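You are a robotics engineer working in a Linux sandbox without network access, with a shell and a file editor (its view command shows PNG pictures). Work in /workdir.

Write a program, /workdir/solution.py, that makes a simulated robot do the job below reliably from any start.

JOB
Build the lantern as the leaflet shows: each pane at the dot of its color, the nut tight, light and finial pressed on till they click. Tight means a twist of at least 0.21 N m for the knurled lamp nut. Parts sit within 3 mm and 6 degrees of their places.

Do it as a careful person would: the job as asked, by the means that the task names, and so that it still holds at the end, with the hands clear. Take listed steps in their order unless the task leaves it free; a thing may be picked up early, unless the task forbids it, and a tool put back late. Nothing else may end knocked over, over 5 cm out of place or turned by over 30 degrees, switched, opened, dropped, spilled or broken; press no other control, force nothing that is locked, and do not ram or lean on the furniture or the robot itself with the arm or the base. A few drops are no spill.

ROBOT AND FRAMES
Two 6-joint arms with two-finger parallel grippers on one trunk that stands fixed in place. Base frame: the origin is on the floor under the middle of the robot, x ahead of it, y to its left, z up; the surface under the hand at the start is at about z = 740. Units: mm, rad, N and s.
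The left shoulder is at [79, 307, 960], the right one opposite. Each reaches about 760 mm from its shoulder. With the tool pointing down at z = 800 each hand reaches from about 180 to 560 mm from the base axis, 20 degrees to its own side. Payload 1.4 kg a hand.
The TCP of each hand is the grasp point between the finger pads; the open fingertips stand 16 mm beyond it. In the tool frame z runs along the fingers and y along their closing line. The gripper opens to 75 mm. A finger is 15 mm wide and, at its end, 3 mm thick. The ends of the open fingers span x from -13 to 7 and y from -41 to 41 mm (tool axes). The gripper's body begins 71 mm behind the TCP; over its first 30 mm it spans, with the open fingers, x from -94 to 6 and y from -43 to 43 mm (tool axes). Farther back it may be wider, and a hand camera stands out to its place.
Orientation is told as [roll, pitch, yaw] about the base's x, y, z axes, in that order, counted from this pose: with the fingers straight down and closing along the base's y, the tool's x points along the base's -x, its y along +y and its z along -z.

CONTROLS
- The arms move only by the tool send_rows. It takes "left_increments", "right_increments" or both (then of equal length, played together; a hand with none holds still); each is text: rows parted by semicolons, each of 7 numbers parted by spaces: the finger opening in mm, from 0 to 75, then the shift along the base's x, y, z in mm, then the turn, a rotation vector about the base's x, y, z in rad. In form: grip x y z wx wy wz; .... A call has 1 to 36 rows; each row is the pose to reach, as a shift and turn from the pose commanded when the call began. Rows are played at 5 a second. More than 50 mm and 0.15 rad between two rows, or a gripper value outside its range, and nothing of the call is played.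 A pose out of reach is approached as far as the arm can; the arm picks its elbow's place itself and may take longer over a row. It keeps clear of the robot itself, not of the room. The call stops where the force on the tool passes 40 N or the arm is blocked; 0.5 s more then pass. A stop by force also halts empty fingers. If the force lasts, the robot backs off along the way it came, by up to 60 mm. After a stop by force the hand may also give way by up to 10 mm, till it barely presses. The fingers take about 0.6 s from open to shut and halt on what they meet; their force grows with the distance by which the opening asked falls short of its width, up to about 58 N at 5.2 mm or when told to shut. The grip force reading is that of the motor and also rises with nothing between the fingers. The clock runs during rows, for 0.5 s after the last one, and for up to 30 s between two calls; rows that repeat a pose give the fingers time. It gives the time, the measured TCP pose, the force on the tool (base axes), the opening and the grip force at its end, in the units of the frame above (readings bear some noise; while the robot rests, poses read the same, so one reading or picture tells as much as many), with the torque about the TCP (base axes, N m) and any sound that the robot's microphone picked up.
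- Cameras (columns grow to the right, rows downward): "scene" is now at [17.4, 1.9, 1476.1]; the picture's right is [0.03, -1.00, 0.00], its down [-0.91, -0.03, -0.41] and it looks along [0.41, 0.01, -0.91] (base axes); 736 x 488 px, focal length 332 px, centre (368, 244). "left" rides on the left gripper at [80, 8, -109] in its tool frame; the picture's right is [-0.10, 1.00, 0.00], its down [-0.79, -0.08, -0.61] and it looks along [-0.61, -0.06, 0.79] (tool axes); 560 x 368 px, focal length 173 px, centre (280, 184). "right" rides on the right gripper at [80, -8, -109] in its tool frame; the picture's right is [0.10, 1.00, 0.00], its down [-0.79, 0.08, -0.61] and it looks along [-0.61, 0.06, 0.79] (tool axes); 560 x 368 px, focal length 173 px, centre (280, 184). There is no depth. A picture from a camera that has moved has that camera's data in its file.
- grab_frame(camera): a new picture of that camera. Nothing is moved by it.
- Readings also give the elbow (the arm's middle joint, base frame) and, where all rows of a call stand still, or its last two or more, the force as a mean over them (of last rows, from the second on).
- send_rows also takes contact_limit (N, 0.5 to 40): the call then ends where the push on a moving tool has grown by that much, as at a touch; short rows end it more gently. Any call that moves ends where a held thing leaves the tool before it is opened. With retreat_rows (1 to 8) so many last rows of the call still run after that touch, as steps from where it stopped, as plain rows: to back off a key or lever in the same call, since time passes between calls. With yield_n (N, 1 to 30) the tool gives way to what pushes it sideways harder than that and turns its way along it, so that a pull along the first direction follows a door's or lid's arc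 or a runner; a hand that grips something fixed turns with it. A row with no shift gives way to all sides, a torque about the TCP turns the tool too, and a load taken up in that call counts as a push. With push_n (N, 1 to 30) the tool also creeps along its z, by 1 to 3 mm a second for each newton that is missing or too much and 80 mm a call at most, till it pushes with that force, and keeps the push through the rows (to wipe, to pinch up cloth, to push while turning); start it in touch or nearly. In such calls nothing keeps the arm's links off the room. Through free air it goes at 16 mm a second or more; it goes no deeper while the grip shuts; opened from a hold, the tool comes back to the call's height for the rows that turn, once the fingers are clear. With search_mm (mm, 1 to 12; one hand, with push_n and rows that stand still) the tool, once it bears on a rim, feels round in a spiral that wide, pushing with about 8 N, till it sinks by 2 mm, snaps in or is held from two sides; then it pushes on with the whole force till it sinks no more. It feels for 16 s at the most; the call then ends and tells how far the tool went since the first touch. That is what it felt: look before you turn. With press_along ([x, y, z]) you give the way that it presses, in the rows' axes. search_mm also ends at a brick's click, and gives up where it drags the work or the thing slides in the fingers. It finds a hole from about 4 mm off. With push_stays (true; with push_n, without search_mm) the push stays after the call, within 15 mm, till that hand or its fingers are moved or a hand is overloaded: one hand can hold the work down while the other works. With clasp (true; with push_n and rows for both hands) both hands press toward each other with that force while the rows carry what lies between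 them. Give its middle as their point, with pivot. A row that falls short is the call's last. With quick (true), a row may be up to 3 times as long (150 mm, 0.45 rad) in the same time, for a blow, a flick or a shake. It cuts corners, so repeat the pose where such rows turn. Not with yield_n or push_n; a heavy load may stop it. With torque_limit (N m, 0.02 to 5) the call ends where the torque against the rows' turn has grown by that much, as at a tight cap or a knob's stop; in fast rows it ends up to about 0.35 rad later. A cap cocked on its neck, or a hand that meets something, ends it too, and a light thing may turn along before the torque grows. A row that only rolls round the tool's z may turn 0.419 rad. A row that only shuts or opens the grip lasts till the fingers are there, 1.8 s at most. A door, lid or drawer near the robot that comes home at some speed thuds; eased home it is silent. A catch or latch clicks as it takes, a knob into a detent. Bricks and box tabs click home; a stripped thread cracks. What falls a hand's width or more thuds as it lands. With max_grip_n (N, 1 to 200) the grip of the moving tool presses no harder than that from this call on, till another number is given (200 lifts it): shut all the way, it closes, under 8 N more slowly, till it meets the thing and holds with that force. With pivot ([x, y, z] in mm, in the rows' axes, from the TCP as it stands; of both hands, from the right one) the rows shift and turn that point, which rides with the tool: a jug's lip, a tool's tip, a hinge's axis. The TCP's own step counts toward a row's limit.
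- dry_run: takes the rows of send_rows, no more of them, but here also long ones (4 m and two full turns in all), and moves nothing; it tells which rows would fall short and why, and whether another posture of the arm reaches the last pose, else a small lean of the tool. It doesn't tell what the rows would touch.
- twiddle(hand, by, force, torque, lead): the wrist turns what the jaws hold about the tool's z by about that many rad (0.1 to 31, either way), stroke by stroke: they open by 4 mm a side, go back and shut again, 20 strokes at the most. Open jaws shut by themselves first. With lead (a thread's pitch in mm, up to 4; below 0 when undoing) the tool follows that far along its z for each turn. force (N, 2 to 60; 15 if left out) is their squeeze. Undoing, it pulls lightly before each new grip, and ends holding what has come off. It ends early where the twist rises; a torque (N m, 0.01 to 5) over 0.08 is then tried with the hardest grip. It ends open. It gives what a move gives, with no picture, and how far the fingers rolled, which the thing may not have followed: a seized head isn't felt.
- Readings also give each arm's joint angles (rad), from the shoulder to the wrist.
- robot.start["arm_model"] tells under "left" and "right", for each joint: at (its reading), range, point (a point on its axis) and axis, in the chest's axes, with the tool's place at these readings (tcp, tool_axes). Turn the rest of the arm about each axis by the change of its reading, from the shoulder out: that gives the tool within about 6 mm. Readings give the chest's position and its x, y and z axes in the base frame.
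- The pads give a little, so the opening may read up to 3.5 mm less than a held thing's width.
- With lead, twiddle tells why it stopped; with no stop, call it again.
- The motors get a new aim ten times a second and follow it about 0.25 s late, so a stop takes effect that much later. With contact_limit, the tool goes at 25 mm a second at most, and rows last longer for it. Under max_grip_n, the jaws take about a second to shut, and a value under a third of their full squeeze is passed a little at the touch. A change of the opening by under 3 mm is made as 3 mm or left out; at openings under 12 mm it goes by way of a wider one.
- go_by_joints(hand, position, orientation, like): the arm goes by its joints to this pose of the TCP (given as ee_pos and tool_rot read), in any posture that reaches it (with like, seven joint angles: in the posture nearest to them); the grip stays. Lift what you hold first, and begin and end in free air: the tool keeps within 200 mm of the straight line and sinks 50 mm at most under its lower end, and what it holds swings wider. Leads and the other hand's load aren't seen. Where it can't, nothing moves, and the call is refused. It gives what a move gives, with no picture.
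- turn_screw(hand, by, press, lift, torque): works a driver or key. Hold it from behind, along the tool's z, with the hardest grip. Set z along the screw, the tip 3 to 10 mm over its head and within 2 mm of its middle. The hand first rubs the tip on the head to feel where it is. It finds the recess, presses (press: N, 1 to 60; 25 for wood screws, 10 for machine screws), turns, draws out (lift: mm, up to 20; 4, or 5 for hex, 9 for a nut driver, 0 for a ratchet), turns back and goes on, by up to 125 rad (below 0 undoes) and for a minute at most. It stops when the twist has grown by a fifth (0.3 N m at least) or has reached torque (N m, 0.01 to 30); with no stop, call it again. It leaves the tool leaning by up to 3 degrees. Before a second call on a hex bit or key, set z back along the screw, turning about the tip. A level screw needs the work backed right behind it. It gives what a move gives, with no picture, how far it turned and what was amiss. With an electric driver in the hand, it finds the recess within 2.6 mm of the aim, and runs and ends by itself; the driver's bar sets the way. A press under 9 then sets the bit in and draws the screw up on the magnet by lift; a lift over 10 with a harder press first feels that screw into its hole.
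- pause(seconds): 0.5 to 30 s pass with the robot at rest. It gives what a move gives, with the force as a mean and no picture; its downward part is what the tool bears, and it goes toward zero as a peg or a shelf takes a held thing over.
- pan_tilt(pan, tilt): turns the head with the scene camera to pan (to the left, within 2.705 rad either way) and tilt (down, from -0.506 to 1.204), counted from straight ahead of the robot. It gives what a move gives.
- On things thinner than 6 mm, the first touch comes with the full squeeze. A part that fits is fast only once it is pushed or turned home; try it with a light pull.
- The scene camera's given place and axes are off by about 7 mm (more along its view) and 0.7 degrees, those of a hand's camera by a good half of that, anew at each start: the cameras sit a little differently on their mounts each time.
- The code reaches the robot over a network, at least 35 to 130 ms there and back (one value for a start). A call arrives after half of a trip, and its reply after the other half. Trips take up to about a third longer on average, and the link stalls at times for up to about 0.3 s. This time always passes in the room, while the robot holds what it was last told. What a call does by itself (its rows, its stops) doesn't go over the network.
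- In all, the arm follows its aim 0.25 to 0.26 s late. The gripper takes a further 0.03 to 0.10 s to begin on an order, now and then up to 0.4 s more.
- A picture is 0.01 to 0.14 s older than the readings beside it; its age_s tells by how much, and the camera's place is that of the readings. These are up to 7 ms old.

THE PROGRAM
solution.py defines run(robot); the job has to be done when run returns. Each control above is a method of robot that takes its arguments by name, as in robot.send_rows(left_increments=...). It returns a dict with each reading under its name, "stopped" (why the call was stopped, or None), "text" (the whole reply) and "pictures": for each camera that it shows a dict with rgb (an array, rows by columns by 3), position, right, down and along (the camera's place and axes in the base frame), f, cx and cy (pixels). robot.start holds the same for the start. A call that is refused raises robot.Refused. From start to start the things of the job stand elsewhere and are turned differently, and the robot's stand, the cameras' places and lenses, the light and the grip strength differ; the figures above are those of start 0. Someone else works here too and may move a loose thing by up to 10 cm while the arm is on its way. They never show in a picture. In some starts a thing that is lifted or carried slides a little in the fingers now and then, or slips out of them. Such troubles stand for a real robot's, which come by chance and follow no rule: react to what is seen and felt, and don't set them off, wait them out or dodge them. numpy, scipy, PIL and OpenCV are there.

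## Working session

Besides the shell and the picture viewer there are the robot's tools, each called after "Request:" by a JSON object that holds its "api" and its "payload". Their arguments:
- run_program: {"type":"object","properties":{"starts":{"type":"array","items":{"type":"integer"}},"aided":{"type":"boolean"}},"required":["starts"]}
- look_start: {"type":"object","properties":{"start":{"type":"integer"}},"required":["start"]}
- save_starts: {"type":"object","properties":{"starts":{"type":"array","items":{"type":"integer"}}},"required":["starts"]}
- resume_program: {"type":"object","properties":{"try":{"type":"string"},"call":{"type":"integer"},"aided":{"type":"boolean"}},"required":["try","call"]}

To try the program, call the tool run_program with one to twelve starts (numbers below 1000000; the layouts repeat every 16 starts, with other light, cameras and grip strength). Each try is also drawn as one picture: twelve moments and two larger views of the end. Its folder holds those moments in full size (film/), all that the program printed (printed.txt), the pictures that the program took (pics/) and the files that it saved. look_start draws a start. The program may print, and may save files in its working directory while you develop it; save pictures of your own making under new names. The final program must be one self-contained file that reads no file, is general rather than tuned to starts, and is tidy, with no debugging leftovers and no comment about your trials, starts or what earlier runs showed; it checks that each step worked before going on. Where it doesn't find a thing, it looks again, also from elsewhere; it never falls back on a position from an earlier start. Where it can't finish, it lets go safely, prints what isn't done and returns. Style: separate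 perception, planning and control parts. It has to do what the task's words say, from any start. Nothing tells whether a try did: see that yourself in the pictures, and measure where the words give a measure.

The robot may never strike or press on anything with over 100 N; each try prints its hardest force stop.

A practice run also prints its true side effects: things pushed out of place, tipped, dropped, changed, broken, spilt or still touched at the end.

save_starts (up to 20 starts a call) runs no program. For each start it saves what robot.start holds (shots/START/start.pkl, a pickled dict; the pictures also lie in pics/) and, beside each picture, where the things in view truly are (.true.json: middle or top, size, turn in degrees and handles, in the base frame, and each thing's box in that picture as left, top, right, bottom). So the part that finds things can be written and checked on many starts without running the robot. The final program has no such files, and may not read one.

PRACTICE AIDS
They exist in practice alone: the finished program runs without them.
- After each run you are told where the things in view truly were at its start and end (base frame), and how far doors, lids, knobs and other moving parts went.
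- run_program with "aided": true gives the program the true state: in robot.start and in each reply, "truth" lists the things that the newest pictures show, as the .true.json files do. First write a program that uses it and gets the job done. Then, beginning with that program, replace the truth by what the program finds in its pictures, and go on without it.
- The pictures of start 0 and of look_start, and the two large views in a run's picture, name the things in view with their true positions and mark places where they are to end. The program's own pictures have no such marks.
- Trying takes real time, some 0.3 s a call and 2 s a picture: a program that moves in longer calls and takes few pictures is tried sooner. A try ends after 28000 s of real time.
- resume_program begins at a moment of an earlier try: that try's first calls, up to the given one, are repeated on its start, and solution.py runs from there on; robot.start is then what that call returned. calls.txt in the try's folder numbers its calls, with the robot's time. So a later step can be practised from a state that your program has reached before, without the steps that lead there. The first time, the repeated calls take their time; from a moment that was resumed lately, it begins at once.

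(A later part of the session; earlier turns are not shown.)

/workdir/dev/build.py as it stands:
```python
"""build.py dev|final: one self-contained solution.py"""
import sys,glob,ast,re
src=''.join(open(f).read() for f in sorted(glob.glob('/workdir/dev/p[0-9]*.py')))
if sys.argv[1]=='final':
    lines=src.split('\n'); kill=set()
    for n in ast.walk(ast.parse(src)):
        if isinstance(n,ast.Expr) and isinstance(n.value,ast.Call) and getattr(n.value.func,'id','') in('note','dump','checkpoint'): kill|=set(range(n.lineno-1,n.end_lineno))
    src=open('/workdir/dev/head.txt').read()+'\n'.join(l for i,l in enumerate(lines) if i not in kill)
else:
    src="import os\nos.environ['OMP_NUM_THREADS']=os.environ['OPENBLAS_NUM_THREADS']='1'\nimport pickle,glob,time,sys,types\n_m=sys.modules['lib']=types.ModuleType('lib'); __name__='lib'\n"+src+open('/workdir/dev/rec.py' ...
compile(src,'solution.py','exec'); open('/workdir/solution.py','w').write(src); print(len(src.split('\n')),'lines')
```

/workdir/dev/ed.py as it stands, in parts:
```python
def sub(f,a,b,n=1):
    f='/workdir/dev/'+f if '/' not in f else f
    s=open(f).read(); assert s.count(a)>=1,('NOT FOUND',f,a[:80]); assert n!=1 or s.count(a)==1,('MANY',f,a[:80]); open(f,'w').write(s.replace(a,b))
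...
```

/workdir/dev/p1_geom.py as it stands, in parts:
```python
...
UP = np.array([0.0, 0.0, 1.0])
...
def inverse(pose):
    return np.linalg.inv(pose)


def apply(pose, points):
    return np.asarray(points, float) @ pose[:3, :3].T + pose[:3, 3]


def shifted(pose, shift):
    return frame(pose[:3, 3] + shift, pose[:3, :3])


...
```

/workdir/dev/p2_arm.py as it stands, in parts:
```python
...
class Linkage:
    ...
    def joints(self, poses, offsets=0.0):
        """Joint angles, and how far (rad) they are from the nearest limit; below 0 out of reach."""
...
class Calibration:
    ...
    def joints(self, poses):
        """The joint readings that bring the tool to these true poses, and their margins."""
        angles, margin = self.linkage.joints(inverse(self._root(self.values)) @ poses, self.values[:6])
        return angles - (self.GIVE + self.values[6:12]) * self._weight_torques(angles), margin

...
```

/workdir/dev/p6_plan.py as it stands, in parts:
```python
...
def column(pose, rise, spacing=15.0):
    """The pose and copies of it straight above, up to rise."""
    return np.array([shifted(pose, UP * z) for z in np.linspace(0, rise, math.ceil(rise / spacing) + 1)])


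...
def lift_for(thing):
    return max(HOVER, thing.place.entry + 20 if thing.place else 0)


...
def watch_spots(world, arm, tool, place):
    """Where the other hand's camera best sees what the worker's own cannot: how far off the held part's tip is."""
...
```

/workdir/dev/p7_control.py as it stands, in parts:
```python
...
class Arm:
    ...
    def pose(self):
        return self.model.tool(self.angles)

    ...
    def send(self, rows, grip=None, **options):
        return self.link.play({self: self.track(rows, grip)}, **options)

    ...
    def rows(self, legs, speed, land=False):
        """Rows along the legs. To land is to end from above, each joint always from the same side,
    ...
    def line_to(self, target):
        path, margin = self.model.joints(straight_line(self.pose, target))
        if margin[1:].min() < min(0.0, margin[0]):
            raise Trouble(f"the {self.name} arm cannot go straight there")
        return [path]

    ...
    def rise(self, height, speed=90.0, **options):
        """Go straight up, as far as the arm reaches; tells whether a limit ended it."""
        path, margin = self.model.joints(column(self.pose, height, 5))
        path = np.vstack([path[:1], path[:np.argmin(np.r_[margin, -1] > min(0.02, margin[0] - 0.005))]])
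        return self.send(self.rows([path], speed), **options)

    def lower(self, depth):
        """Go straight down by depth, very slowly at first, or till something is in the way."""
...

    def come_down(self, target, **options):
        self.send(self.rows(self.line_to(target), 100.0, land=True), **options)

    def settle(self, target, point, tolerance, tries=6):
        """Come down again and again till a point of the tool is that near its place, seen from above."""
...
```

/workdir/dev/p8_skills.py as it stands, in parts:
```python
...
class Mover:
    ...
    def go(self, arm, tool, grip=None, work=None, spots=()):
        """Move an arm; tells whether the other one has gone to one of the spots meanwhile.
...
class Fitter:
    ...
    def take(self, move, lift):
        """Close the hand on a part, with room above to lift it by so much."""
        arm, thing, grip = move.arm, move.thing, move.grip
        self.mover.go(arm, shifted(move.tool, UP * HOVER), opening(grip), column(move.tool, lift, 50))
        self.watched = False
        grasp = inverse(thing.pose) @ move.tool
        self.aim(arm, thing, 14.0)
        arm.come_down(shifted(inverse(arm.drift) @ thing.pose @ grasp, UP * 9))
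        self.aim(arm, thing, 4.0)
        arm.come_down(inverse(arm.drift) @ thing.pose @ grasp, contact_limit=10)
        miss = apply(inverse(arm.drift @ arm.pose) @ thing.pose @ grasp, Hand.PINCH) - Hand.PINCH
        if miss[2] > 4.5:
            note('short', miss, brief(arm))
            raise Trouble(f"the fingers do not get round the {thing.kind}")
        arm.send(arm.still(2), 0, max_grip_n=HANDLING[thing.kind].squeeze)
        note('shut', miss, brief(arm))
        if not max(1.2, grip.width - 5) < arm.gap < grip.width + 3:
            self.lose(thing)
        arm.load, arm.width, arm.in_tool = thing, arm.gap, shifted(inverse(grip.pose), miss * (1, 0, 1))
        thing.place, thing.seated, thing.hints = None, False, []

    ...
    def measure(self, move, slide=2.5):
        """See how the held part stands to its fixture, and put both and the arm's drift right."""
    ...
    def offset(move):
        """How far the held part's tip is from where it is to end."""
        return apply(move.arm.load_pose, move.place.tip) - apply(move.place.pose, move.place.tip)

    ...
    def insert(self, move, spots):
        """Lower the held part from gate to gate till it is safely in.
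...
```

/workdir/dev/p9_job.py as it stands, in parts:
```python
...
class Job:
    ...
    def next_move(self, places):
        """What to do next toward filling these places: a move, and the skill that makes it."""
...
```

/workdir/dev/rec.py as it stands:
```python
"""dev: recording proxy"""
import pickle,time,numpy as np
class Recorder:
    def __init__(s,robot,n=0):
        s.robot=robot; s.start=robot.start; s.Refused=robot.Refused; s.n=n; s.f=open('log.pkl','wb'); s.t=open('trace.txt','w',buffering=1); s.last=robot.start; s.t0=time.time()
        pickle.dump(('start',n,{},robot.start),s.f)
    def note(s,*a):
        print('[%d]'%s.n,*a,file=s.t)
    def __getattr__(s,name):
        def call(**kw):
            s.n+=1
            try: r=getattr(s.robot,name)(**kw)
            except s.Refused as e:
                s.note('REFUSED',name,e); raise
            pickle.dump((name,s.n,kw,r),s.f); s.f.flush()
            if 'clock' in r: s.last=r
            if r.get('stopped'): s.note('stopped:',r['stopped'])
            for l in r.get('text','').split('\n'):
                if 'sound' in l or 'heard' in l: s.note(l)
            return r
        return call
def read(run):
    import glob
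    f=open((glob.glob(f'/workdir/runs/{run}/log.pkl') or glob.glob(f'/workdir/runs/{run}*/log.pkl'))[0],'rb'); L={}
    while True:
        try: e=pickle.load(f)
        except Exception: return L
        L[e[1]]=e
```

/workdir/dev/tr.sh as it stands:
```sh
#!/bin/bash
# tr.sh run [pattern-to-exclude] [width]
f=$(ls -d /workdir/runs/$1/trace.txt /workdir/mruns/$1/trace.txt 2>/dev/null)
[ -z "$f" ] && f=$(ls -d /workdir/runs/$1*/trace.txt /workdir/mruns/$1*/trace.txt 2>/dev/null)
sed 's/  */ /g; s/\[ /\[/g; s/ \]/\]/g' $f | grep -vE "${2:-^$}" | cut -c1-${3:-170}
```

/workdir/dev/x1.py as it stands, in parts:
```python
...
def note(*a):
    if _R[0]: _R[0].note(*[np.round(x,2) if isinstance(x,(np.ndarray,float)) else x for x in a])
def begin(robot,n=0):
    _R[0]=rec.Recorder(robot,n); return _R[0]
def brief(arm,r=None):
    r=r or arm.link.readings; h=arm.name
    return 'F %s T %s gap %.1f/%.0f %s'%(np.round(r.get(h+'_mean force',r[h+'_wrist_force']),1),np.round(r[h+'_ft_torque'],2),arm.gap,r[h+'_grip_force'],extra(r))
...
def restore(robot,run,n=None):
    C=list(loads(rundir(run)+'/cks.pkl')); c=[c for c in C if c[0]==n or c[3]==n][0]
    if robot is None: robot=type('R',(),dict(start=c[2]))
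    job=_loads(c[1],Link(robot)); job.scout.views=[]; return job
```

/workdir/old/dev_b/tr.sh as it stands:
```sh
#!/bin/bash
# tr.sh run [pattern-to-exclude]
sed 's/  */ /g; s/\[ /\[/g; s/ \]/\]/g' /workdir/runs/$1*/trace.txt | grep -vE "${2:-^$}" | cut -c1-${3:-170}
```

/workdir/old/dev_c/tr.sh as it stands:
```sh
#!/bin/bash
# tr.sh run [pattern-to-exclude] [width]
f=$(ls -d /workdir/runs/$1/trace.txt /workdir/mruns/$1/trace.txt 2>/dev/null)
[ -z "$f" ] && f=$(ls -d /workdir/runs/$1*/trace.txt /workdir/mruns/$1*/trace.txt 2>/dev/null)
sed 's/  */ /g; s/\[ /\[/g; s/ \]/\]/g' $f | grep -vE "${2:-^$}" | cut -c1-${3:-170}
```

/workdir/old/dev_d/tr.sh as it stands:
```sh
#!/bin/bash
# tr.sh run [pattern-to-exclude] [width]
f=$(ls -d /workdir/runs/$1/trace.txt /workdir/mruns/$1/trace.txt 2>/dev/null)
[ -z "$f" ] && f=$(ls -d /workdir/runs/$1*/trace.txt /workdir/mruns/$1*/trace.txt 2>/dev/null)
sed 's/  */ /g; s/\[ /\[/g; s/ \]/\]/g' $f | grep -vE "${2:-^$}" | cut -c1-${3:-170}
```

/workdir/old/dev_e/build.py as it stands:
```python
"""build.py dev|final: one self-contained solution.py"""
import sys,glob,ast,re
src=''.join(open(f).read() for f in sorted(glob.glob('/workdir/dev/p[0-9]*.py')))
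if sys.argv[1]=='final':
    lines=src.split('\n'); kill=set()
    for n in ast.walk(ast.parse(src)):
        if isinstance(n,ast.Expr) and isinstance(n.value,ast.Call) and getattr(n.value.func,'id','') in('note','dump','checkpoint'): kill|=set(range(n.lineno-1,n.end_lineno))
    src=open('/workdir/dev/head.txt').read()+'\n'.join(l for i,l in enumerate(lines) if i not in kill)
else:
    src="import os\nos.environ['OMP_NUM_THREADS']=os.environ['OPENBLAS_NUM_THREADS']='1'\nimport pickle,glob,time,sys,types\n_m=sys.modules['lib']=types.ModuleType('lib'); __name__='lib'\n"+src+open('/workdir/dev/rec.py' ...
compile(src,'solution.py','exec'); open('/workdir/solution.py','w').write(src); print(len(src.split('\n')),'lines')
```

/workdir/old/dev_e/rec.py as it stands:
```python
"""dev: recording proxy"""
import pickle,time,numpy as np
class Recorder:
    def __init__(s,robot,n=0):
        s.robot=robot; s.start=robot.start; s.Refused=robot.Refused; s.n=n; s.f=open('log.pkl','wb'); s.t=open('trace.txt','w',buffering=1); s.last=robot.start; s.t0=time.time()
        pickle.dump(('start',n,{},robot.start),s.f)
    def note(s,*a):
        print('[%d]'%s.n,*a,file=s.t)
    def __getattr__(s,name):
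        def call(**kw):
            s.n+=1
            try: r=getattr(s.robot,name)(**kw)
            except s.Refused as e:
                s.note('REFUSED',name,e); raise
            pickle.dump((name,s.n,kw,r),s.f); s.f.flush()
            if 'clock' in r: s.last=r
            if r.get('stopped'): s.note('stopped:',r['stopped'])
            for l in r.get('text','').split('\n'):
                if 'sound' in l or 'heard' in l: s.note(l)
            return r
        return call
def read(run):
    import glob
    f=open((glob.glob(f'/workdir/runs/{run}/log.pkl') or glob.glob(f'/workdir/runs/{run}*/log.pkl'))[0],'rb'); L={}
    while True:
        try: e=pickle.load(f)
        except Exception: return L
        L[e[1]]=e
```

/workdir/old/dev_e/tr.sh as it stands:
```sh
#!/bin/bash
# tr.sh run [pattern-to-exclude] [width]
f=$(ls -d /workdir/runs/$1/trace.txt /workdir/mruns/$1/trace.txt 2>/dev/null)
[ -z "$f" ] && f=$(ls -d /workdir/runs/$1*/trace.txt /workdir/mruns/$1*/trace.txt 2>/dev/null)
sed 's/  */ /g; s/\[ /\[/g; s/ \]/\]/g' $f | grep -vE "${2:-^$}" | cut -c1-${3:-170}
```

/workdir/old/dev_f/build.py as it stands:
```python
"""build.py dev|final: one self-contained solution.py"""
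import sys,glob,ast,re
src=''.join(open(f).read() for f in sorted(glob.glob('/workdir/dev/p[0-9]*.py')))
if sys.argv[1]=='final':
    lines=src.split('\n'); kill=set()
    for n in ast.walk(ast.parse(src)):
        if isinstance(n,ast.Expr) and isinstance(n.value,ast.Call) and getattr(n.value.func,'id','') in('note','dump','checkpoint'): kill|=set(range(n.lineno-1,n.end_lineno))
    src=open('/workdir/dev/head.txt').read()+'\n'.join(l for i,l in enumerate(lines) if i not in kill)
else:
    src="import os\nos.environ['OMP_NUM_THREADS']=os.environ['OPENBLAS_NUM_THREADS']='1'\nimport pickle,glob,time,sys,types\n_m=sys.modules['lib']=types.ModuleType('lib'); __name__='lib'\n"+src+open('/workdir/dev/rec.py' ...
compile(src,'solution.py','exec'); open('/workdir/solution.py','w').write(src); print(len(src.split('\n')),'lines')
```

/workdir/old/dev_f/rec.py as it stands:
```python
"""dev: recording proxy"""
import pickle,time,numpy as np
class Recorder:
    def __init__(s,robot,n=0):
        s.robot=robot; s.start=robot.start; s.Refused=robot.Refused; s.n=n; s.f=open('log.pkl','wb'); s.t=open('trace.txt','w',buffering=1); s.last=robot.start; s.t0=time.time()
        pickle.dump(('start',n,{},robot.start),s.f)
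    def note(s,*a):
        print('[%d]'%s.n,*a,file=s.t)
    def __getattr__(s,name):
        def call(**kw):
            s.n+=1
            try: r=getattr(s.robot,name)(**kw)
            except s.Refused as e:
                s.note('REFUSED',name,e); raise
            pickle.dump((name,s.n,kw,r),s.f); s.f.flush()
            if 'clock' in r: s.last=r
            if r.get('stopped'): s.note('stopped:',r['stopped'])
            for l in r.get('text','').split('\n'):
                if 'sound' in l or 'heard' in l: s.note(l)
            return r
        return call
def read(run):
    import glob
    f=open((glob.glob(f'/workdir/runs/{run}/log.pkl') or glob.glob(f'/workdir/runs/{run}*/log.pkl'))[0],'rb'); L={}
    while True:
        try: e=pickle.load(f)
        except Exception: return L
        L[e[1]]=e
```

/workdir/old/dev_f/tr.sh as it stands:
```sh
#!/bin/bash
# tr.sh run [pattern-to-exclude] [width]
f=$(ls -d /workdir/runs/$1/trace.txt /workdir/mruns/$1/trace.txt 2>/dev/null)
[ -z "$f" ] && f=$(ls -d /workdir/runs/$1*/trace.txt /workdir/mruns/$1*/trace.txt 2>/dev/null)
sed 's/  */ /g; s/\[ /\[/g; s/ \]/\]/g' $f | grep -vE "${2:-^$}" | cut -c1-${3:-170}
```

```bash
cd /workdir; cat > dev/exp2.py <<'E'
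def run(robot):
    robot=begin(robot,244); job=restore(robot,'032_start34',244); W=job.world; F=job.fitter
    try:
        move,_=job.next_move(job.steps[3]); job.move=move; arm,place=move.arm,move.place
        lift=lift_for(move.thing); F.take(move,lift); arm.rise(lift)
        tool = place.pose @ move.spin @ inverse(arm.in_tool)
        spots = watch_spots(W, arm, tool, place)
        F.watched = job.mover.go(arm, shifted(tool, UP * (place.entry + 15)), None, column(tool, place.entry + 25, 50), spots)
        F.measure(move,6.0); gate=place.gates[0]
        w,n=place.pose[:3,0],place.pose[:3,1]; B=np.array([w,n,UP]); off=lambda: B@F.offset(move)
        def goto(bias,h=3.5):
            goal=shifted(place.pose@move.spin,UP*(96+h)+bias)
            arm.settle(inverse(arm.drift)@goal@inverse(arm.in_tool),apply(arm.in_tool,place.tip),0.56)
        def path(steps,**o):
            return arm.send(arm.model.joints(np.array([shifted(arm.pose,np.asarray(s,float)@B) for s in steps]))[0],**o)
        note('axes',w,n)
        for k in range(2):
            goto(np.zeros(3),40); a=off(); arm.lower(30); note('X free',off()-a,brief(arm))
        goto(np.zeros(3),20)
        for d in (0,1):
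            for s in (2,-4,4,-2,3,-6,6,-3):
                a=off(); v=np.zeros(3); v[d]=s; path([v/2,v]); note('X step',v,off()-a)
        goto(np.zeros(3)); F.measure(move)
        plain=[(0,0,-d) for d in (1.5,3.2,5,6.5,8)]
        def spiral(r,depth,turns=2.5,m=24):
            t=np.linspace(0,1,m+1)[1:]; rad=r*np.minimum(1,t*1.3)
            return [(0,0,-1.5),(0,0,-3.2)]+list(np.c_[rad*np.cos(t*turns*2*np.pi),rad*np.sin(t*turns*2*np.pi),-4.5-(depth-4.5)*t])+[(0,0,-depth)]
        grid=[(0,0),(0,0),(1,0),(-1,0),(0,1),(0,-1),(0,0),(1,1),(-1,-1),(1,-1),(-1,1),(0,0)]
        for name,steps in (('plain',plain),('spiral',spiral(3,8))):
            for bw,bn in grid:
                goto(bw*w+bn*n); a=off(); a0=arm.angles
                path(steps); b=off(); f=brief(arm); da=(arm.angles-a0)*1000
                F.measure(move); note('X',name,(bw,bn),a,'->',b,'seen',off(),da.round(0),f)
                arm.rise(108-off()[2],50.0)
    except Exception: note(traceback.format_exc())
E
python - <<'E'
import sys; sys.path.insert(0,'/workdir/dev')
from ed import *
sub('p8_skills.py',"arm.come_down(inverse(arm.drift) @ thing.pose @ grasp, contact_limit=10)","arm.come_down(inverse(arm.drift) @ thing.pose @ grasp)")
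sub('p7_control.py','''    def come_down(self, target, **options):
        self.send(self.rows(self.line_to(target), 100.0, land=True), **options)''','''    def come_down(self, target):
        self.send(self.rows(self.line_to(target), 100.0, land=True))''')
E
python dev/build.py dev exp2.py; cat dev/ed.py
```

```text
2716 lines
def sub(f,a,b,n=1):
    f='/workdir/dev/'+f if '/' not in f else f
    s=open(f).read(); assert s.count(a)>=1,('NOT FOUND',f,a[:80]); assert n!=1 or s.count(a)==1,('MANY',f,a[:80]); open(f,'w').write(s.replace(a,b))
def between(f,a,b,new):
    f='/workdir/dev/'+f; s=open(f).read(); i=s.index(a); j=s.index(b,i) if b else len(s); open(f,'w').write(s[:i]+new+s[j:])
```

Request:
{"api": "resume_program", "payload": {"try": "032_start34", "call": 244}}

```text
start 34: the program ran to its end; ended at 409 s after 0 calls; force stops 0; side effects: none; picture: runs/034_start34/film.png
truly, at the start (base frame, mm): diffuser tube middle [236.0, -234.0, 770.0], turned -177.0 degrees; lantern post middle [491.0, 266.0, 807.0], turned -98.0 degrees; lantern post middle [484.0, 218.0, 807.0], turned -98.0 degrees; lantern post middle [476.0, 171.0, 807.0], turned -98.0 degrees; lantern post middle [538.0, 259.0, 807.0], turned -98.0 degrees; lantern post middle [531.0, 211.0, 807.0], turned -98.0 degrees; lantern post middle [524.0, 164.0, 807.0], turned -98.0 degrees; red resin pane middle [452.0, -266.0, 793.0], turned 19.0 degrees; orange resin pane middle [420.0, -170.0, 793.0], turned 19.0 degrees; yellow resin pane middle [474.0, -330.0, 793.0], turned 19.0 degrees; green resin pane middle [442.0, -234.0, 793.0], turned 19.0 degrees; blue resin pane middle [463.0, -298.0, 793.0], turned 19.0 degrees; purple resin pane middle [431.0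, -202.0, 793.0], turned 19.0 degrees; lantern roof middle [319.0, 281.0, 751.0], turned 162.0 degrees; roof cap middle [591.0, 22.0, 745.0], turned 167.0 degrees; resin bead middle [370.0, -415.0, 749.0], turned 154.0 degrees
truly, at the end (base frame, mm): diffuser tube middle [417.0, 6.0, 810.0], turned -119.0 degrees; lantern post middle [476.0, 41.0, 807.0], turned -90.0 degrees; lantern post middle [475.0, -27.0, 807.0], turned -151.0 degrees; lantern post middle [416.0, -61.0, 807.0], turned -90.0 degrees; lantern post middle [358.0, 42.0, 807.0], turned -91.0 degrees; lantern post middle [358.0, -26.0, 807.0], turned -150.0 degrees; lantern post middle [418.0, 75.0, 807.0], turned -151.0 degrees; red resin pane middle [452.0, -266.0, 793.0], turned 19.0 degrees; orange resin pane middle [420.0, -170.0, 793.0], turned 19.0 degrees; yellow resin pane middle [474.0, -330.0, 793.0], turned 19.0 degrees; green resin pane middle [442.0, -234.0, 793.0], turned 19.0 degrees; blue resin pane middle [463.0, -298.0, 793.0], turned 19.0 degrees; purple resin pane middle [431.0, -202.0, 793.0], turned 19.0 degrees; lantern roof middle [319.0, 281.0, 751.0], turned 162.0 degrees; roof cap middle [591.0, 22.0, 745.0], turned 167.0 degrees; lantern light middle [417.0, 7.0, 775.0], turned 74.0 degrees
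```

```bash
cd /workdir; cat runs/034_start34/trace.txt | tail -20; cat runs/034_start34/printed.txt | tail
```

```text
[244] Traceback (most recent call last):
  File "solution.py", line 2681, in run
    move,_=job.next_move(job.steps[3]); job.move=move; arm,place=move.arm,move.place
                         ~~~~~~~~~^^^
IndexError: list index out of range
```

```bash
cd /workdir; sed -i 's/job.steps\[3\]/job.steps[0]/' dev/exp2.py; python dev/build.py dev exp2.py
```

```text
2716 lines
```

Request:
{"api": "resume_program", "payload": {"try": "032_start34", "call": 244}}

```text
start 34: the program ran to its end; ended at 788 s after 221 calls; force stops 0; side effects: glow yellow is still touched; picture: runs/035_start34/film.png
truly, at the start (base frame, mm): diffuser tube middle [236.0, -234.0, 770.0], turned -177.0 degrees; lantern post middle [491.0, 266.0, 807.0], turned -98.0 degrees; lantern post middle [484.0, 218.0, 807.0], turned -98.0 degrees; lantern post middle [476.0, 171.0, 807.0], turned -98.0 degrees; lantern post middle [538.0, 259.0, 807.0], turned -98.0 degrees; lantern post middle [531.0, 211.0, 807.0], turned -98.0 degrees; lantern post middle [524.0, 164.0, 807.0], turned -98.0 degrees; red resin pane middle [452.0, -266.0, 793.0], turned 19.0 degrees; orange resin pane middle [420.0, -170.0, 793.0], turned 19.0 degrees; yellow resin pane middle [474.0, -330.0, 793.0], turned 19.0 degrees; green resin pane middle [442.0, -234.0, 793.0], turned 19.0 degrees; blue resin pane middle [463.0, -298.0, 793.0], turned 19.0 degrees; purple resin pane middle [431.0, -202.0, 793.0], turned 19.0 degrees; lantern roof middle [319.0, 281.0, 751.0], turned 162.0 degrees; roof cap middle [591.0, 22.0, 745.0], turned 167.0 degrees; resin bead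 middle [370.0, -415.0, 749.0], turned 154.0 degrees
truly, at the end (base frame, mm): diffuser tube middle [417.0, 7.0, 810.0], turned -119.0 degrees; lantern post middle [476.0, 41.0, 807.0], turned -90.0 degrees; lantern post middle [476.0, -27.0, 807.0], turned -151.0 degrees; lantern post middle [416.0, -60.0, 807.0], turned -90.0 degrees; lantern post middle [359.0, 43.0, 807.0], turned -91.0 degrees; lantern post middle [358.0, -26.0, 807.0], turned -150.0 degrees; lantern post middle [418.0, 76.0, 807.0], turned -151.0 degrees; red resin pane middle [452.0, -266.0, 793.0], turned 19.0 degrees; orange resin pane middle [420.0, -170.0, 793.0], turned 19.0 degrees; yellow resin pane middle [360.0, 10.0, 908.0], turned 89.0 degrees; green resin pane middle [442.0, -234.0, 793.0], turned 19.0 degrees; blue resin pane middle [463.0, -298.0, 793.0], turned 19.0 degrees; purple resin pane middle [431.0, -202.0, 793.0], turned 19.0 degrees; lantern roof middle [319.0, 281.0, 751.0], turned 162.0 degrees; roof cap middle [591.0, 22.0, 745.0], turned 167.0 degrees; resin bead middle [370.0, -415.0, 749.0], turned 154.0 degrees
```

```bash
cd /workdir; dev/tr.sh 035_start34 'settle|fit |measure' 210
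```

```text
[244] go [('right', 2, 23)]
[246] aim pane 0.45 [738] [-6.86 0.85 -0.59 -0. -0. 0.01]
[246] own 0.57 [113] [0.69 0.05 -0.18 0. -0.01 -0.]
[248] aim pane 0.41 [708] [0.48 -0.49 0.16 0. 0. 0.]
[248] own 0.47 [113] [-0.22 0.15 -0.07 0. 0. -0.]
[250] shut [0.35 -0.69 0.13] F [-5.2 0.8 1.9] T [0.03 -0.01 0.] gap 3.2/56 
[251] go [('left', 2, 12), ('right', 3, 22)]
[254] axes [0. -1. 0.] [1. 0. 0.]
[260] X free [0.52 -0.35 -30.73] F [6.2 5.3 2.1] T [0. 0.13 0.] gap 3.2/56 
[264] X free [0.44 -1.7 -29.92] F [6.3 4. 1.4] T [-0.03 0.11 -0.04] gap 3.2/56 
[270] X step [2. 0. 0.] [1.78 -0.06 -0.2]
[271] X step [-4. 0. 0.] [-4.23 1.64 2.88]
[272] X step [4. 0. 0.] [3.27 0.61 -1.54]
[273] X step [-2. 0. 0.] [-1.1 -0.64 -0.21]
[274] X step [3. 0. 0.] [1.31 0.88 0.12]
[275] X step [-6. 0. 0.] [-4.89 0.88 2.65]
[276] X step [6. 0. 0.] [6.18 -1.5 -2.76]
[277] X step [-3. 0. 0.] [-2.96 1.14 2.37]
[278] X step [0. 2. 0.] [-0.57 2.45 1.02]
[279] X step [0. -4. 0.] [2.01 -4.98 -4.12]
[280] X step [0. 4. 0.] [-1.54 4.76 2.6]
[281] X step [0. -2. 0.] [-0.44 -2.01 -0.43]
[282] X step [0. 3. 0.] [-0.46 2.33 0.95]
[283] X step [0. -6. 0.] [1.65 -5.22 -1.48]
[284] X step [0. 6. 0.] [-2.64 6.09 3.22]
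[285] X step [0. -3. 0.] [1.46 -3.55 -2.8]
[293] X plain (0, 0) [-9.000e-02 4.100e-01 9.854e+01] -> [0.42 0.39 90.6] seen [-9.000e-02 5.700e-01 9.043e+01] [-0. 6. 22. -23. 0. -5.] F [-2. -1.5 1.5] T [-0.01 0.13 -0.03] gap 3.2/56 
[301] X plain (0, 0) [7.000e-02 3.300e-01 9.979e+01] -> [-4.18 1.98 95.25] seen [-3.57 1.97 95.94] [2. -1. 24. -38. 6. 0.] F [3.6 3.2 10.2] T [-0.28 0.07 -0.03] gap 3.2/56 
[310] X plain (1, 0) [1.380e+00 -4.000e-02 9.905e+01] -> [-2.25 2.27 95.7] seen [-2.63 2.08 96.01] [-1. -1. 18. -31. 7. -1.] F [2.3 3.9 11.6] T [-0.35 0.04 -0.04] gap 3.2/56 
[318] X plain (-1, 0) [-1.07 0.16 98.4] -> [-5.83 3.08 95.92] seen [-6.19 3.63 96.13] [-0. -6. 23. -40. 6. 1.] F [1.3 0.5 12.1] T [0.09 0.05 -0.04] gap 3.2/56 
[328] X plain (0, 1) [0.5 1.07 99.92] -> [-5.09 3.68 96.46] seen [-4.64 3.39 96.21] [1. -3. 23. -42. 7. 1.] F [-5.7 -4.3 5.8] T [0.08 0.09 0.02] gap 3.2/56 
[335] X plain (0, -1) [-0.2 -1.05 99.53] -> [-6.53 3.2 95.89] seen [-6.75 3.38 95.91] [-2. 2. 17. -42. 10. 1.] F [3.3 1.2 11.3] T [0.12 0.05 -0.01] gap 3.2/56 
[344] X plain (0, 0) [-0.21 -0.63 99.51] -> [-6.06 3.36 95.89] seen [-5.93 3.22 95.91] [-4. -0. 21. -43. 14. -1.] F [3.2 1.7 11.] T [0.14 0.05 -0.05] gap 3.2/56 
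[352] X plain (1, 1) [0.77 1.43 99.25] -> [1.51 0.93 91.96] seen [1.99 0.69 91.44] [-1. -1. 30. -28. 1. -3.] F [-0.5 0.2 2.8] T [-0.05 0.12 -0.05] gap 3.2/56 
[358] X plain (-1, -1) [-0.62 -0.81 99.12] -> [-5.14 2.88 95.53] seen [-5.58 3.26 95.78] [-3. -3. 24. -42. 8. 1.] F [3.9 2.4 10.6] T [0.08 0.03 -0.02] gap 3.2/56 
[364] X plain (1, -1) [1.08 -0.4 99.87] -> [-4.25 2.76 95.97] seen [-4.22 2.81 96.04] [1. 2. 17. -37. 6. -2.] F [4.3 1.4 9.7] T [0.1 0.04 -0.02] gap 3.2/56 
[373] X plain (-1, 1) [-1.58 0.87 100.15] -> [-7.4 3.67 95.76] seen [-7.7 3.84 96.14] [3. -1. 24. -44. 4. 2.] F [0. -0.2 8.4] T [0.03 0.08 -0.01] gap 3.2/56 
[381] X plain (0, 0) [0.47 -0.44 100.18] -> [-5.16 2.61 96.33] seen [-4.8 2.5 96.17] [-0. -2. 24. -43. 10. -1.] F [3.4 1.8 9.5] T [0.09 0.06 -0.02] gap 3.2/56 
[387] X spiral (0, 0) [0.39 0.32 99.99] -> [-7.5 6.05 96.21] seen [-7.43 6.25 96.06] [-0. 2. 19. -51. 8. 3.] F [3.8 2.1 9.6] T [0.12 0.01 -0.01] gap 3.2/56 
[393] X spiral (0, 0) [-5.1000e-01 9.0000e-02 1.0079e+02] -> [0.12 1.28 89.55] seen [1.32 1.37 88.41] [-1. 11. 27. -33. -2. -2.] F [6.2 4.9 0.7] T [-0.05 0.1 0.02] gap 3.2/56 
[400] X spiral (1, 0) [0.48 -0.15 99.13] -> [-6.39 5.44 94.95] seen [-7.28 5.01 98.94] [0. 6. 13. -43. 5. 0.] F [3.6 3.5 11.1] T [-0.25 0.04 0.01] gap 3.2/56 
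[406] X spiral (-1, 0) [-1.44 -0.44 99.25] -> [-12.06 4.88 98.14] seen [-12.48 5.2 98.15] [1. 1. 13. -50. 16. 2.] F [2.7 1.3 13.] T [0.17 0.04 -0.02] gap 3.2/56 
[412] X spiral (0, 1) [1.000e-02 1.470e+00 9.969e+01] -> [-10.46 5.79 98.29] seen [-10.43 5.59 98.6] [2. 0. 14. -48. 16. -0.] F [2.2 0.8 12.9] T [0.19 0.03 0.] gap 3.2/56 
[419] X spiral (0, -1) [0.18 -0.28 100.3] -> [-9.84 5.8 98.51] seen [-9.8 5.97 97.87] [1. 2. 13. -50. 12. -2.] F [2.8 2.2 11.4] T [0.17 0.03 -0.04] gap 3.2/56 
[426] X spiral (0, 0) [0.61 0.15 99.05] -> [-2.85 2.43 89.59] seen [-0.54 2.88 85.9] [2. 14. 17. -36. 0. 1.] F [5. 3.7 0.2] T [0.03 0.04 -0.03] gap 3.2/56 
[433] X spiral (1, 1) [0.97 0.5 98.42] -> [-5.86 6.2 95.02] seen [-7.31 5.65 97.96] [-0. 8. 7. -37. 6. -1.] F [4. 2.8 8.9] T [0.08 0.07 0.] gap 3.2/56 
[439] X spiral (-1, -1) [-0.99 -1.6 99.] -> [-9.65 4.23 97.17] seen [-10.06 4.28 97.86] [-2. -1. 18. -50. 14. -2.] F [3.7 2.3 10.9] T [0.13 0.04 0.] gap 3.2/56 
[447] X spiral (1, -1) [1.45 -0.63 100.9] -> [-7.15 3.93 98.34] seen [-6.83 3.94 98.95] [2. -1. 18. -49. 10. 1.] F [2.9 2.4 12.7] T [-0.29 0.03 -0.01] gap 3.2/56 
[457] X spiral (-1, 1) [0.43 0.14 99.78] -> [-11.39 6. 98.35] seen [-11.71 5.71 98.52] [1. -2. 19. -59. 18. 1.] F [2.2 0.7 12.2] T [0.19 0.03 -0.01] gap 3.2/56 
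[464] X spiral (0, 0) [0.23 0.25 99.69] -> [-10.63 5.84 98.41] seen [-10.36 6.18 98.39] [1. -6. 25. -62. 16. 2.] F [2.7 0.6 13.5] T [0.22 0.03 0.] gap 3.2/56 
```

```bash
cd /workdir; cat dev/p3_vision.py dev/p5_see.py; cat dev/bench.py
```

```text
# =============================================================================
# Perception, part 1: pictures, and fitting shapes to their edges.
# =============================================================================

def recent(method):
    """A property that is kept for the last few objects asked."""
    return property(functools.lru_cache(maxsize=3)(method))


class View:
    """A picture, with its lens and the best known pose of its camera (right, down, along)."""

    OPPONENT = np.array([[0.3, 0.55, 0.15], [0.75, -0.75, 0.0], [0.3, 0.3, -0.6]], np.float32)

    def __init__(self, picture):
        self.rgb = np.asarray(picture["rgb"])
        self.focal = float(picture["f"])
        self.centre = np.array([picture["cx"], picture["cy"]]) - 0.5
        axes = np.column_stack([picture["right"], picture["down"], picture["along"]])
        self.told = frame(picture["position"], nearest_rotation(axes))
        self.pose = self.told
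        self.size = np.array(self.rgb.shape[1::-1])
        self.blockers = []

    @recent
    def image(self):
        """Brightness and two opponent colours, scaled so that edges are as steep in dim or soft pictures as in others."""
        image = cv2.GaussianBlur(self.rgb.astype(np.float32) @ self.OPPONENT.T, (0, 0), 0.5)
        fine, coarse = (np.hypot(*np.gradient(layer)) for layer in (image[..., 0], cv2.GaussianBlur(image[..., 0], (0, 0), 1.5)))
        steep = coarse >= np.percentile(coarse, 98)
        softness = 1.5 / math.sqrt(np.clip((fine[steep].sum() / (coarse[steep].sum() + 1)) ** 2 - 1, 0.6, 2.25))
        return image * np.float32(120.0 * softness / max(np.percentile(self.rgb[::4, ::4, 1], 70), 20.0))

    def pixels(self, local):
        return local[..., :2] / np.maximum(local[..., 2:], 1.0) * self.focal + self.centre

    def project(self, points):
        return self.pixels(apply(inverse(self.pose), points))

    def rays(self, pixels):
        slope = (np.asarray(pixels, float) - self.centre) / self.focal
        return np.concatenate([slope, np.ones_like(slope[..., :1])], axis=-1) @ self.pose[:3, :3].T

    def on_plane(self, pixels, z):
        rays = self.rays(pixels)
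        return self.pose[:3, 3] + rays * (z - self.pose[2, 3]) / np.minimum(rays[..., 2:], -1e-3)

    def inside(self, pixels, border=3):
        return np.all((pixels > border) & (pixels < self.size - 1 - border), axis=-1)

    @staticmethod
    def sample(image, pixels):
        count = pixels.size // 2
        grid = np.resize(pixels.astype(np.float32), (count // 256 + 1, 256, 2))
        values = cv2.remap(image, grid, None, cv2.INTER_LINEAR, borderMode=cv2.BORDER_REPLICATE)
        return values.reshape((-1,) + image.shape[2:])[:count].reshape(pixels.shape[:-1] + image.shape[2:])

    def blocked(self, local):
        """Which points (camera axes) are out of the picture or behind the robot's own hands."""
        hidden = ~self.inside(self.pixels(local)) | (local[:, 2] < 15)
        for shape, in_camera, margin in self.blockers:
            back = inverse(in_camera)
            hidden |= shape.hides(apply(back, local), back[:3, 3], margin)
        return hidden

    def normals(self, local, tangents):
        along = tangents[..., :2] * local[..., 2:] - local[..., :2] * tangents[..., 2:]
        return unit(along[..., ::-1] * [-1, 1])

    def find_edges(self, pixels, normals, reach):
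        """Offsets along the normals to the likeliest edges, and how clear each is (0 to 1)."""
        steps = np.arange(-math.ceil(reach * 2) - 2, math.ceil(reach * 2) + 3) * 0.5
        across = pixels[:, None] + normals[:, None] * steps[:, None]
        side = (normals[:, ::-1] * [0.7, -0.7])[:, None]
        profile = sum(self.sample(self.image, across + side * k) for k in (-1, 0, 1)) / 3
        slope = np.linalg.norm(profile[:, 2:] - profile[:, :-2], axis=2)
        before, here, after = slope[:, :-2], slope[:, 1:-1], slope[:, 2:]
        offsets = steps[2:-2] + 0.25 * (before - after) / np.minimum(before + after - 2 * here, -1e-3)
        clarity = np.where((here >= before) & (here > after), here ** 2 / (here ** 2 + 10.0 ** 2), 0)
        best = np.argmax(clarity * here ** 0.25 * np.exp(-(steps[2:-2] / reach) ** 2), axis=1)
        rows = np.arange(len(pixels))
        return np.clip(offsets[rows, best], -reach - 1, reach + 1), clarity[rows, best]

    @recent
    def colours(self):
        return Colours(self)

    @recent
    def strength(self):
        """How clear an edge is at each pixel, times the cosine and the sine of twice its direction."""
        gx = cv2.Sobel(self.image, cv2.CV_32F, 1, 0, scale=1 / 8)
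        gy = cv2.Sobel(self.image, cv2.CV_32F, 0, 1, scale=1 / 8)
        ones = np.ones(3, np.float32)
        xx, yy, xy = (gx * gx) @ ones, (gy * gy) @ ones, (gx * gy) @ ones
        scale = 1 / (xx + yy + 7.0 ** 2)
        cosine, sine = (cv2.GaussianBlur(part * scale, (0, 0), 0.8) for part in (xx - yy, 2 * xy))
        return np.dstack([cosine, sine])

    def match(self, points, tangents, in_camera):
        """Mean edge strength under the given edge points, for each of many poses (n x 4 x 4)."""
        axes = in_camera[:, :3, :3].transpose(0, 2, 1)
        local = points @ axes + in_camera[:, None, :3, 3]
        normals = self.normals(local, tangents @ axes)
        pixels = np.clip(np.rint(self.pixels(local)).astype(int), 0, self.size - 1)
        (cosine, sine), (x, y) = np.moveaxis(self.strength[pixels[..., 1], pixels[..., 0]], -1, 0), np.moveaxis(normals, -1, 0)
        return (cosine * (x * x - y * y) + sine * 2 * x * y).mean(axis=1)


def hidden_by(things, points, eye, margin=0.8):
    """Which points lie behind these things, as seen from eye."""
    hidden = np.zeros(len(points), bool)
    rays, distances = unit(points - eye), np.linalg.norm(points - eye, axis=1)
    for thing in things:
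        line, radius = thing.middle - eye, thing.shape.radius + margin
        along = rays @ line
        near = ~hidden & (line @ line - along ** 2 < radius ** 2) & (along - radius < distances) & (along > -radius)
        if near.any():
            back = inverse(thing.pose)
            hidden[near] = thing.shape.hides(apply(back, points[near]), apply(back, eye), margin)
    return hidden


def visible_edges(group, things, eye, hidden=lambda points: np.zeros(len(points), bool)):
    """Points and tangents (base frame) along those edges of the group that show from eye."""
    found = []
    for thing in group:
        points, tangents = thing.shape.edges_from(apply(inverse(thing.pose), eye))
        edges = np.c_[apply(thing.pose, points), tangents @ thing.pose[:3, :3].T]
        edges = edges[~hidden(edges[:, :3])]
        found.append(edges[~hidden_by([other for other in things if other is not thing], edges[:, :3], eye)])
    return np.hsplit(np.vstack(found), 2)


class Outline:
    """The edges of a group of things that a view should show."""

    def __init__(self, view, group, things=()):
        self.view, back = view, inverse(view.pose)
        self.points, self.tangents = visible_edges(group, things, view.pose[:3, 3],
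                                                   lambda points: view.blocked(apply(back, points)))

    def scores(self, to_camera, most=140):
        """How well the edges show, summed, for each of many maps from the base frame to the camera's."""
        if not len(self.points):
            return np.zeros(len(to_camera))
        chosen = np.linspace(0, len(self.points) - 1, min(most, len(self.points))).astype(int)
        return len(self.points) * np.concatenate([self.view.match(self.points[chosen], self.tangents[chosen], part)
                                                  for part in np.array_split(to_camera, len(to_camera) // 500 + 1)])


class Fit:
    """The outcome of fit_edges: parameters, their covariance, and per outline its points and hits."""

    def __init__(self, values, covariance, hits, counts):
        self.values, self.covariance = values, covariance
        self.hits, self.counts = np.array(hits), np.array(counts)

    def quality(self, which=slice(None), prior=3):
        """The share of the expected edges that show, over the chosen outlines."""
        return float(np.sum(self.hits[which]) / (np.sum(self.counts[which]) + prior))


def fit_edges(outlines, to_cameras, spread, start=None, reaches=(2.5, 1.8, 1.3, 1.2)):
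    """Adjust parameters till the outlines lie on edges in the pictures.

    to_cameras(values) gives for each outline the map from its points to its camera's axes;
    spread is the prior standard deviation of each parameter about zero.
    """
    spread = np.asarray(spread, float)
    values = np.zeros(len(spread)) if start is None else np.array(start, float)
    pixel_noise = 0.6
    for reach in reaches:
        found = []
        for outline, to_camera in zip(outlines, to_cameras(values)):
            view, local = outline.view, apply(to_camera, outline.points)
            pixels, normals = view.pixels(local), view.normals(local, outline.tangents @ to_camera[:3, :3].T)
            offsets, clarity = view.find_edges(pixels, normals, reach) if len(local) else ([], [])
            found.append((normals, (pixels * normals).sum(axis=1) + offsets, clarity))

        def misses(trial):
            return np.concatenate([
                (outline.view.pixels(apply(to_camera, outline.points)) * normals).sum(axis=1) - lines
                for outline, (normals, lines, _), to_camera in zip(outlines, found, to_cameras(trial))])

        clarity = np.concatenate([entry[2] for entry in found])
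        miss = misses(values)
        slopes = np.column_stack([(misses(values + step) - miss) / 1e-3 for step in np.diag(spread * 1e-3)])
        scaled = values / spread
        for width in (0.5 * reach, 0.35 * reach, 0.3 * reach):
            weights = clarity / (1 + (miss / width) ** 2) ** 2 / pixel_noise ** 2
            information = slopes.T @ (slopes * weights[:, None]) + np.eye(len(spread))
            step = -np.linalg.solve(information, slopes.T @ (weights * miss) + scaled)
            scaled, miss = scaled + step, miss + slopes @ step
        values = scaled * spread
    counts = [len(outline.points) for outline in outlines]
    hits = [part.sum() for part in np.split(clarity * (np.abs(miss) < 0.7), np.cumsum(counts)[:-1])]
    return Fit(values, np.linalg.inv(information) * np.outer(spread, spread), hits, counts)


# =============================================================================
# Perception, part 2: where things stand, and how a part lies in the hand.
# =============================================================================

def motions_about(pose, radius, spacing, turns=((0, 0, 0),), axes=(0, 1)):
    """Rigid motions that turn about the pose's origin and shift over a grid along two of its axes."""
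    line = np.arange(-round(radius / spacing), round(radius / spacing) + 1) * spacing
    shifts = np.zeros((len(line) ** 2, 4, 4))
    shifts[:, list(axes), 3] = list(itertools.product(line, line))
    return pose @ np.concatenate([frame(turn=turn) + shifts for turn in turns]) @ inverse(pose)


def turns_up_to(angle, step, axis=UP):
    return np.linspace(-angle, angle, 2 * math.ceil(angle / step) + 1)[:, None] * axis


def best_motion(outlines, motions, doubt=0.06):
    """Of many rigid motions, the one after which the outlines show best; small ones are favoured."""
    points = np.vstack([outline.points for outline in outlines])
    if not len(points):
        return np.eye(4)
    scores = sum(outline.scores(inverse(outline.view.pose) @ motions) for outline in outlines) / (len(points) + 10)
    corners = np.c_[[points.min(axis=0), points.max(axis=0)], [1, 1]].T
    sizes = np.linalg.norm(motions @ corners - corners, axis=1).mean(axis=1)
    return motions[np.argmax(scores - doubt * sizes / max(sizes.max(), 1e-6))]


def moved(group, things, motion):
    """Copies of the group after the motion, and the things with these copies in their place."""
    copies = [Thing(thing.kind, motion @ thing.pose, thing.shape) for thing in group]
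    return copies, copies + [thing for thing in things if thing not in group]


def locate(views, group, things, radius=6.0, turn=0.0, spread=(4, 4, 0.7, 0.003, 0.003, 0.1)):
    """Look for things that stand together near where they are believed; gives their motion and the fit."""
    anchor = upright(group[0].middle)
    spacing = max(0.8, min(length(group[0].middle - view.pose[:3, 3]) / view.focal for view in views))
    guess = best_motion([Outline(view, group, things) for view in views],
                        motions_about(anchor, radius, spacing, turns_up_to(turn, 2 * spacing / group[0].shape.radius)))
    group, things = moved(group, things, guess)
    anchor = guess @ anchor

    def motion(step):
        return nudged(anchor, step) @ inverse(anchor)

    fit = fit_edges([Outline(view, group, things) for view in views],
                    lambda step: [inverse(view.pose) @ motion(step) for view in views], spread)
    return motion(fit.values) @ guess, fit


def register(outline, anchor, slide=6.0, sweep=1.5 * DEG):
    """The step that puts a camera right by the outline of known things, and how well they then show.

    Either the camera is a little off its reckoned pose, or the things have slid about anchor.
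    """
    pose = outline.view.pose
    turns = np.arange(-sweep, sweep, 0.9 / outline.view.focal)
    searches = [np.eye(4)[None], pose @ np.array([frame(turn=(a, b, 0)) for a in turns for b in turns]) @ inverse(pose),
                motions_about(anchor, slide, 1.2, turns_up_to(0.5 * slide * DEG, 1.2 * DEG))]
    best = None
    for motions in searches:
        fit = fit_edges([outline], lambda step: [inverse(nudged(pose, step))], (4, 4, 3, 0.015, 0.015, 0.025),
                        difference(inverse(best_motion([outline], motions)) @ pose, pose))
        if best is None or fit.quality() > best.quality() + 0.01:
            best = fit
    return best.values, best.quality()


def fit_mount(view, side, gap):
    """How the hand's camera sits off its drawn place, judged by the fingers in its picture."""
    drawn = Calibration.MOUNTS[side]
    outline = Outline(view, [Thing("fingers", view.pose @ inverse(drawn), Hand.outline(side, gap))])
    shifts = np.array(list(itertools.product(np.arange(-8, 8.1, 0.7), np.arange(-8, 8.1, 0.7), range(-10, 11, 2))))
    to_cameras = np.tile(inverse(view.pose), (len(shifts), 1, 1))
    to_cameras[:, :3, 3] -= shifts
    return fit_edges([outline], lambda step: [inverse(view.pose @ frame(step[:3], step[3:]))], Calibration.SPREAD[12:18],
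                     np.r_[shifts[outline.scores(to_cameras).argmax()], 0, 0, 0], (2.0, 1.5, 1.2, 1.2))


def sight(view, thing, things, sweep):
    """The pose of a thing in the axes of a camera that may be turned off by sweep, and how well it shows."""
    turns = np.array(list(itertools.product(*[np.arange(-sweep, sweep, 0.5 * DEG)] * 2, (-sweep / 3, 0, sweep / 3))))
    motions = np.tile(np.eye(4), (len(turns), 1, 1))
    motions[:, :3, :3] = Rotation.from_rotvec(turns).as_matrix()
    guess = best_motion([Outline(view, [thing], things)], view.pose @ motions @ inverse(view.pose), 0.0)
    back, pose = inverse(view.pose), guess @ thing.pose
    fit = fit_edges([Outline(view, *moved([thing], things, guess))], lambda step: [back @ nudged(pose, step) @ inverse(pose)],
                    (10, 10, 10, 0.1, 0.1, 0.1), reaches=(5.0, 4.0, 3.0, 2.0, 1.5, 1.2))
    return back @ nudged(pose, fit.values), fit.quality()


def set_right(view, landmarks, things, slide=6.0):
    """Put a view's camera right by landmarks; gives its motion and how well they show."""
    step, quality = register(Outline(view, landmarks, things), upright(landmarks[0].pose[:3, 3]), slide)
    reckoned, view.pose = view.pose, nudged(view.pose, step)
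    return view.pose @ inverse(reckoned), quality


def fit_seated(views, thing, things, shifts):
    """Where a part is that may be off its believed pose by one of the shifts, and how well it shows."""
    outlines = [Outline(view, [thing], things) for view in views]
    guess = best_motion(outlines, np.array([frame(shift) for shift in shifts]))
    pose = guess @ thing.pose
    group, things = moved([thing], things, guess)
    fit = fit_edges([Outline(view, group, things) for view in views],
                    lambda step: [inverse(view.pose) @ nudged(pose, step) @ inverse(pose) for view in views],
                    (0.7, 0.7, 2.0, 0.015, 0.015, 0.03))
    return nudged(pose, fit.values), fit.quality()


Sighting = collections.namedtuple("Sighting", "in_tool tool slid part marks")


def fit_load(views, kind, in_tool, mount, landmarks, things, slide=4.0):
    """Fit a held part and the landmarks about it in the holder's view (the first) and in others.

    The part may have slid between the pads by that much; if it is hidden, it is taken not to have. Gives its pose
    in the tool, the pose of that tool, how the landmarks have slid, and how well part and landmarks show.
    """
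    held = Thing(kind, views[0].pose @ inverse(mount) @ in_tool)
    anchor = upright(landmarks[0].pose[:3, 3])
    marks = [Outline(view, landmarks, things + [held]) for view in views]
    steps, qualities = zip(*(register(outline, anchor) for outline in marks))
    reckoned = [view.pose for view in views]
    for view, step in zip(views, steps):
        view.pose = nudged(view.pose, step)
    tool = views[0].pose @ inverse(mount)
    held.pose = tool @ in_tool
    large = held.shape.radius > 30
    turns = turns_up_to(slide * 1.5 * DEG * (large or slide > 8), 1.5 * DEG, np.array([0.0, 1.0, 0.0]))
    if large and slide > 8:
        turns = np.vstack([turns, turns_up_to(12 * DEG, 1.5 * DEG, in_tool[:3, 2])])
    parts = [Outline(view, [held], things) for view in views]
    if sum(len(outline.points) for outline in parts) < (45 if large else 20):
        return Sighting(in_tool, tool, np.eye(4), 1.0, min(qualities))
    held.pose = best_motion(parts, motions_about(tool @ frame(Hand.PINCH), slide, 0.8, turns, (0, 2)), 0.1) @ held.pose
    in_tool = inverse(tool) @ held.pose
    parts = [Outline(view, [held], things) for view in views]

    def unpack(values):
        grasp = turned_about(shifted(in_tool, values[:3]), Hand.PINCH, values[3:6])
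        slid = anchor @ upright((*values[6:8], 0), values[8]) @ inverse(anchor)
        return grasp, slid, [nudged(pose, step) for pose, step in zip(reckoned, values[9:].reshape(-1, 6))]

    def to_cameras(values):
        grasp, slid, cameras = unpack(values)
        motion = cameras[0] @ inverse(held.pose @ inverse(grasp) @ mount)
        return [inverse(camera) @ motion for camera in cameras] + [inverse(camera) @ slid for camera in cameras]

    camera_spread = np.tile([1.0, 1.0, 1.0, 0.005, 0.005, 0.005], len(views))
    fit = fit_edges(parts + marks, to_cameras,
                    np.r_[2.0, 0.5, 2.0, 0.015, 0.06 if large else 0.02, 0.015, 2.0, 2.0, 0.02, camera_spread],
                    np.r_[np.zeros(9), np.ravel(steps)])
    grasp, slid, cameras = unpack(fit.values)
    note('   fit', np.array([fit.quality(k) for k in range(len(parts + marks))]), fit.counts, 'sd', np.sqrt(np.diag(fit.covariance))[:3])
    return Sighting(grasp, cameras[0] @ inverse(mount), slid, fit.quality(slice(len(views))),
                    min(fit.quality(k) for k in range(len(views), 2 * len(views))))
"""offline replay of measurements"""
def cases(run,tag='measure'):
    L=rec.read(run)
    for d in map(_loads,loads(rundir(run)+'/dumps.pkl')):
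        if d['tag']!=tag: continue
        k=len(d['poses']); d['pics']=[list(L[d['n']-k+1+i][3]['pictures'].values())[0] for i in range(k)]; d['run']=run
        yield d
def scene(d):
    vs=[View(p) for p in d['pics']]
    for v,P,T,g,M,s in zip(vs,d['poses'],d['tools'],d['gaps'],d['mounts'],(d['side'],-d['side'])):
        v.pose=P.copy(); v.tool=T; v.blockers=[(Hand.shape(s,round(g)),inverse(M),1.5)]
    if len(vs)>1: vs[1].blockers.append((Hand.shape(d['side'],round(d['gaps'][0])),inverse(vs[1].pose)@vs[0].tool,2.0))
    return vs
def overlay(v,group,things,sc=2,half=None,centre=None,label=None):
    im=cv2.resize(v.rgb[:,:,::-1].clip(0,255).astype(np.uint8),None,fx=sc,fy=sc,interpolation=cv2.INTER_CUBIC)
    for i,t in enumerate(group):
        for p in v.project(Outline(v,[t],things).points): cv2.circle(im,tuple(int(round(x)) for x in (p+0.5)*sc-0.5),1,(255,0,255) if i else (255,255,0),-1)
    if half:
        h=np.broadcast_to(half,2); c=np.clip(v.project(group[0].middle if centre is None else centre),h,v.size-h).astype(int); im=im[(c[1]-h[1])*sc:(c[1]+h[1])*sc,(c[0]-h[0])*sc:(c[0]+h[0])*sc].copy()
    im=im[::-1,::-1].copy() if v.focal<250 else im
    if label: cv2.putText(im,str(label),(3,14),0,0.5,(0,255,255),1)
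    return im
class Done(BaseException): pass
class Replay:
    """feeds recorded replies; stops after call `until` or when the calls differ in kind"""
    class Refused(Exception): pass
    def __init__(s,run,until=10**6,n=0):
        s.L=rec.read(run); s.start=s.L[n][3]; s.n=n; s.until=until
    def __getattr__(s,name):
        def call(**kw):
            s.n+=1
            if s.n>s.until or s.n not in s.L or s.L[s.n][0]!=name: raise Done(s.n,name)
            return s.L[s.n][3]
        return call
def replay(run,until,work=lambda job:(job.prepare(),job.build())):
    job=Job(Replay(run,until))
    try: work(job)
    except Done as e: print('replay ended',e)
    return job
```

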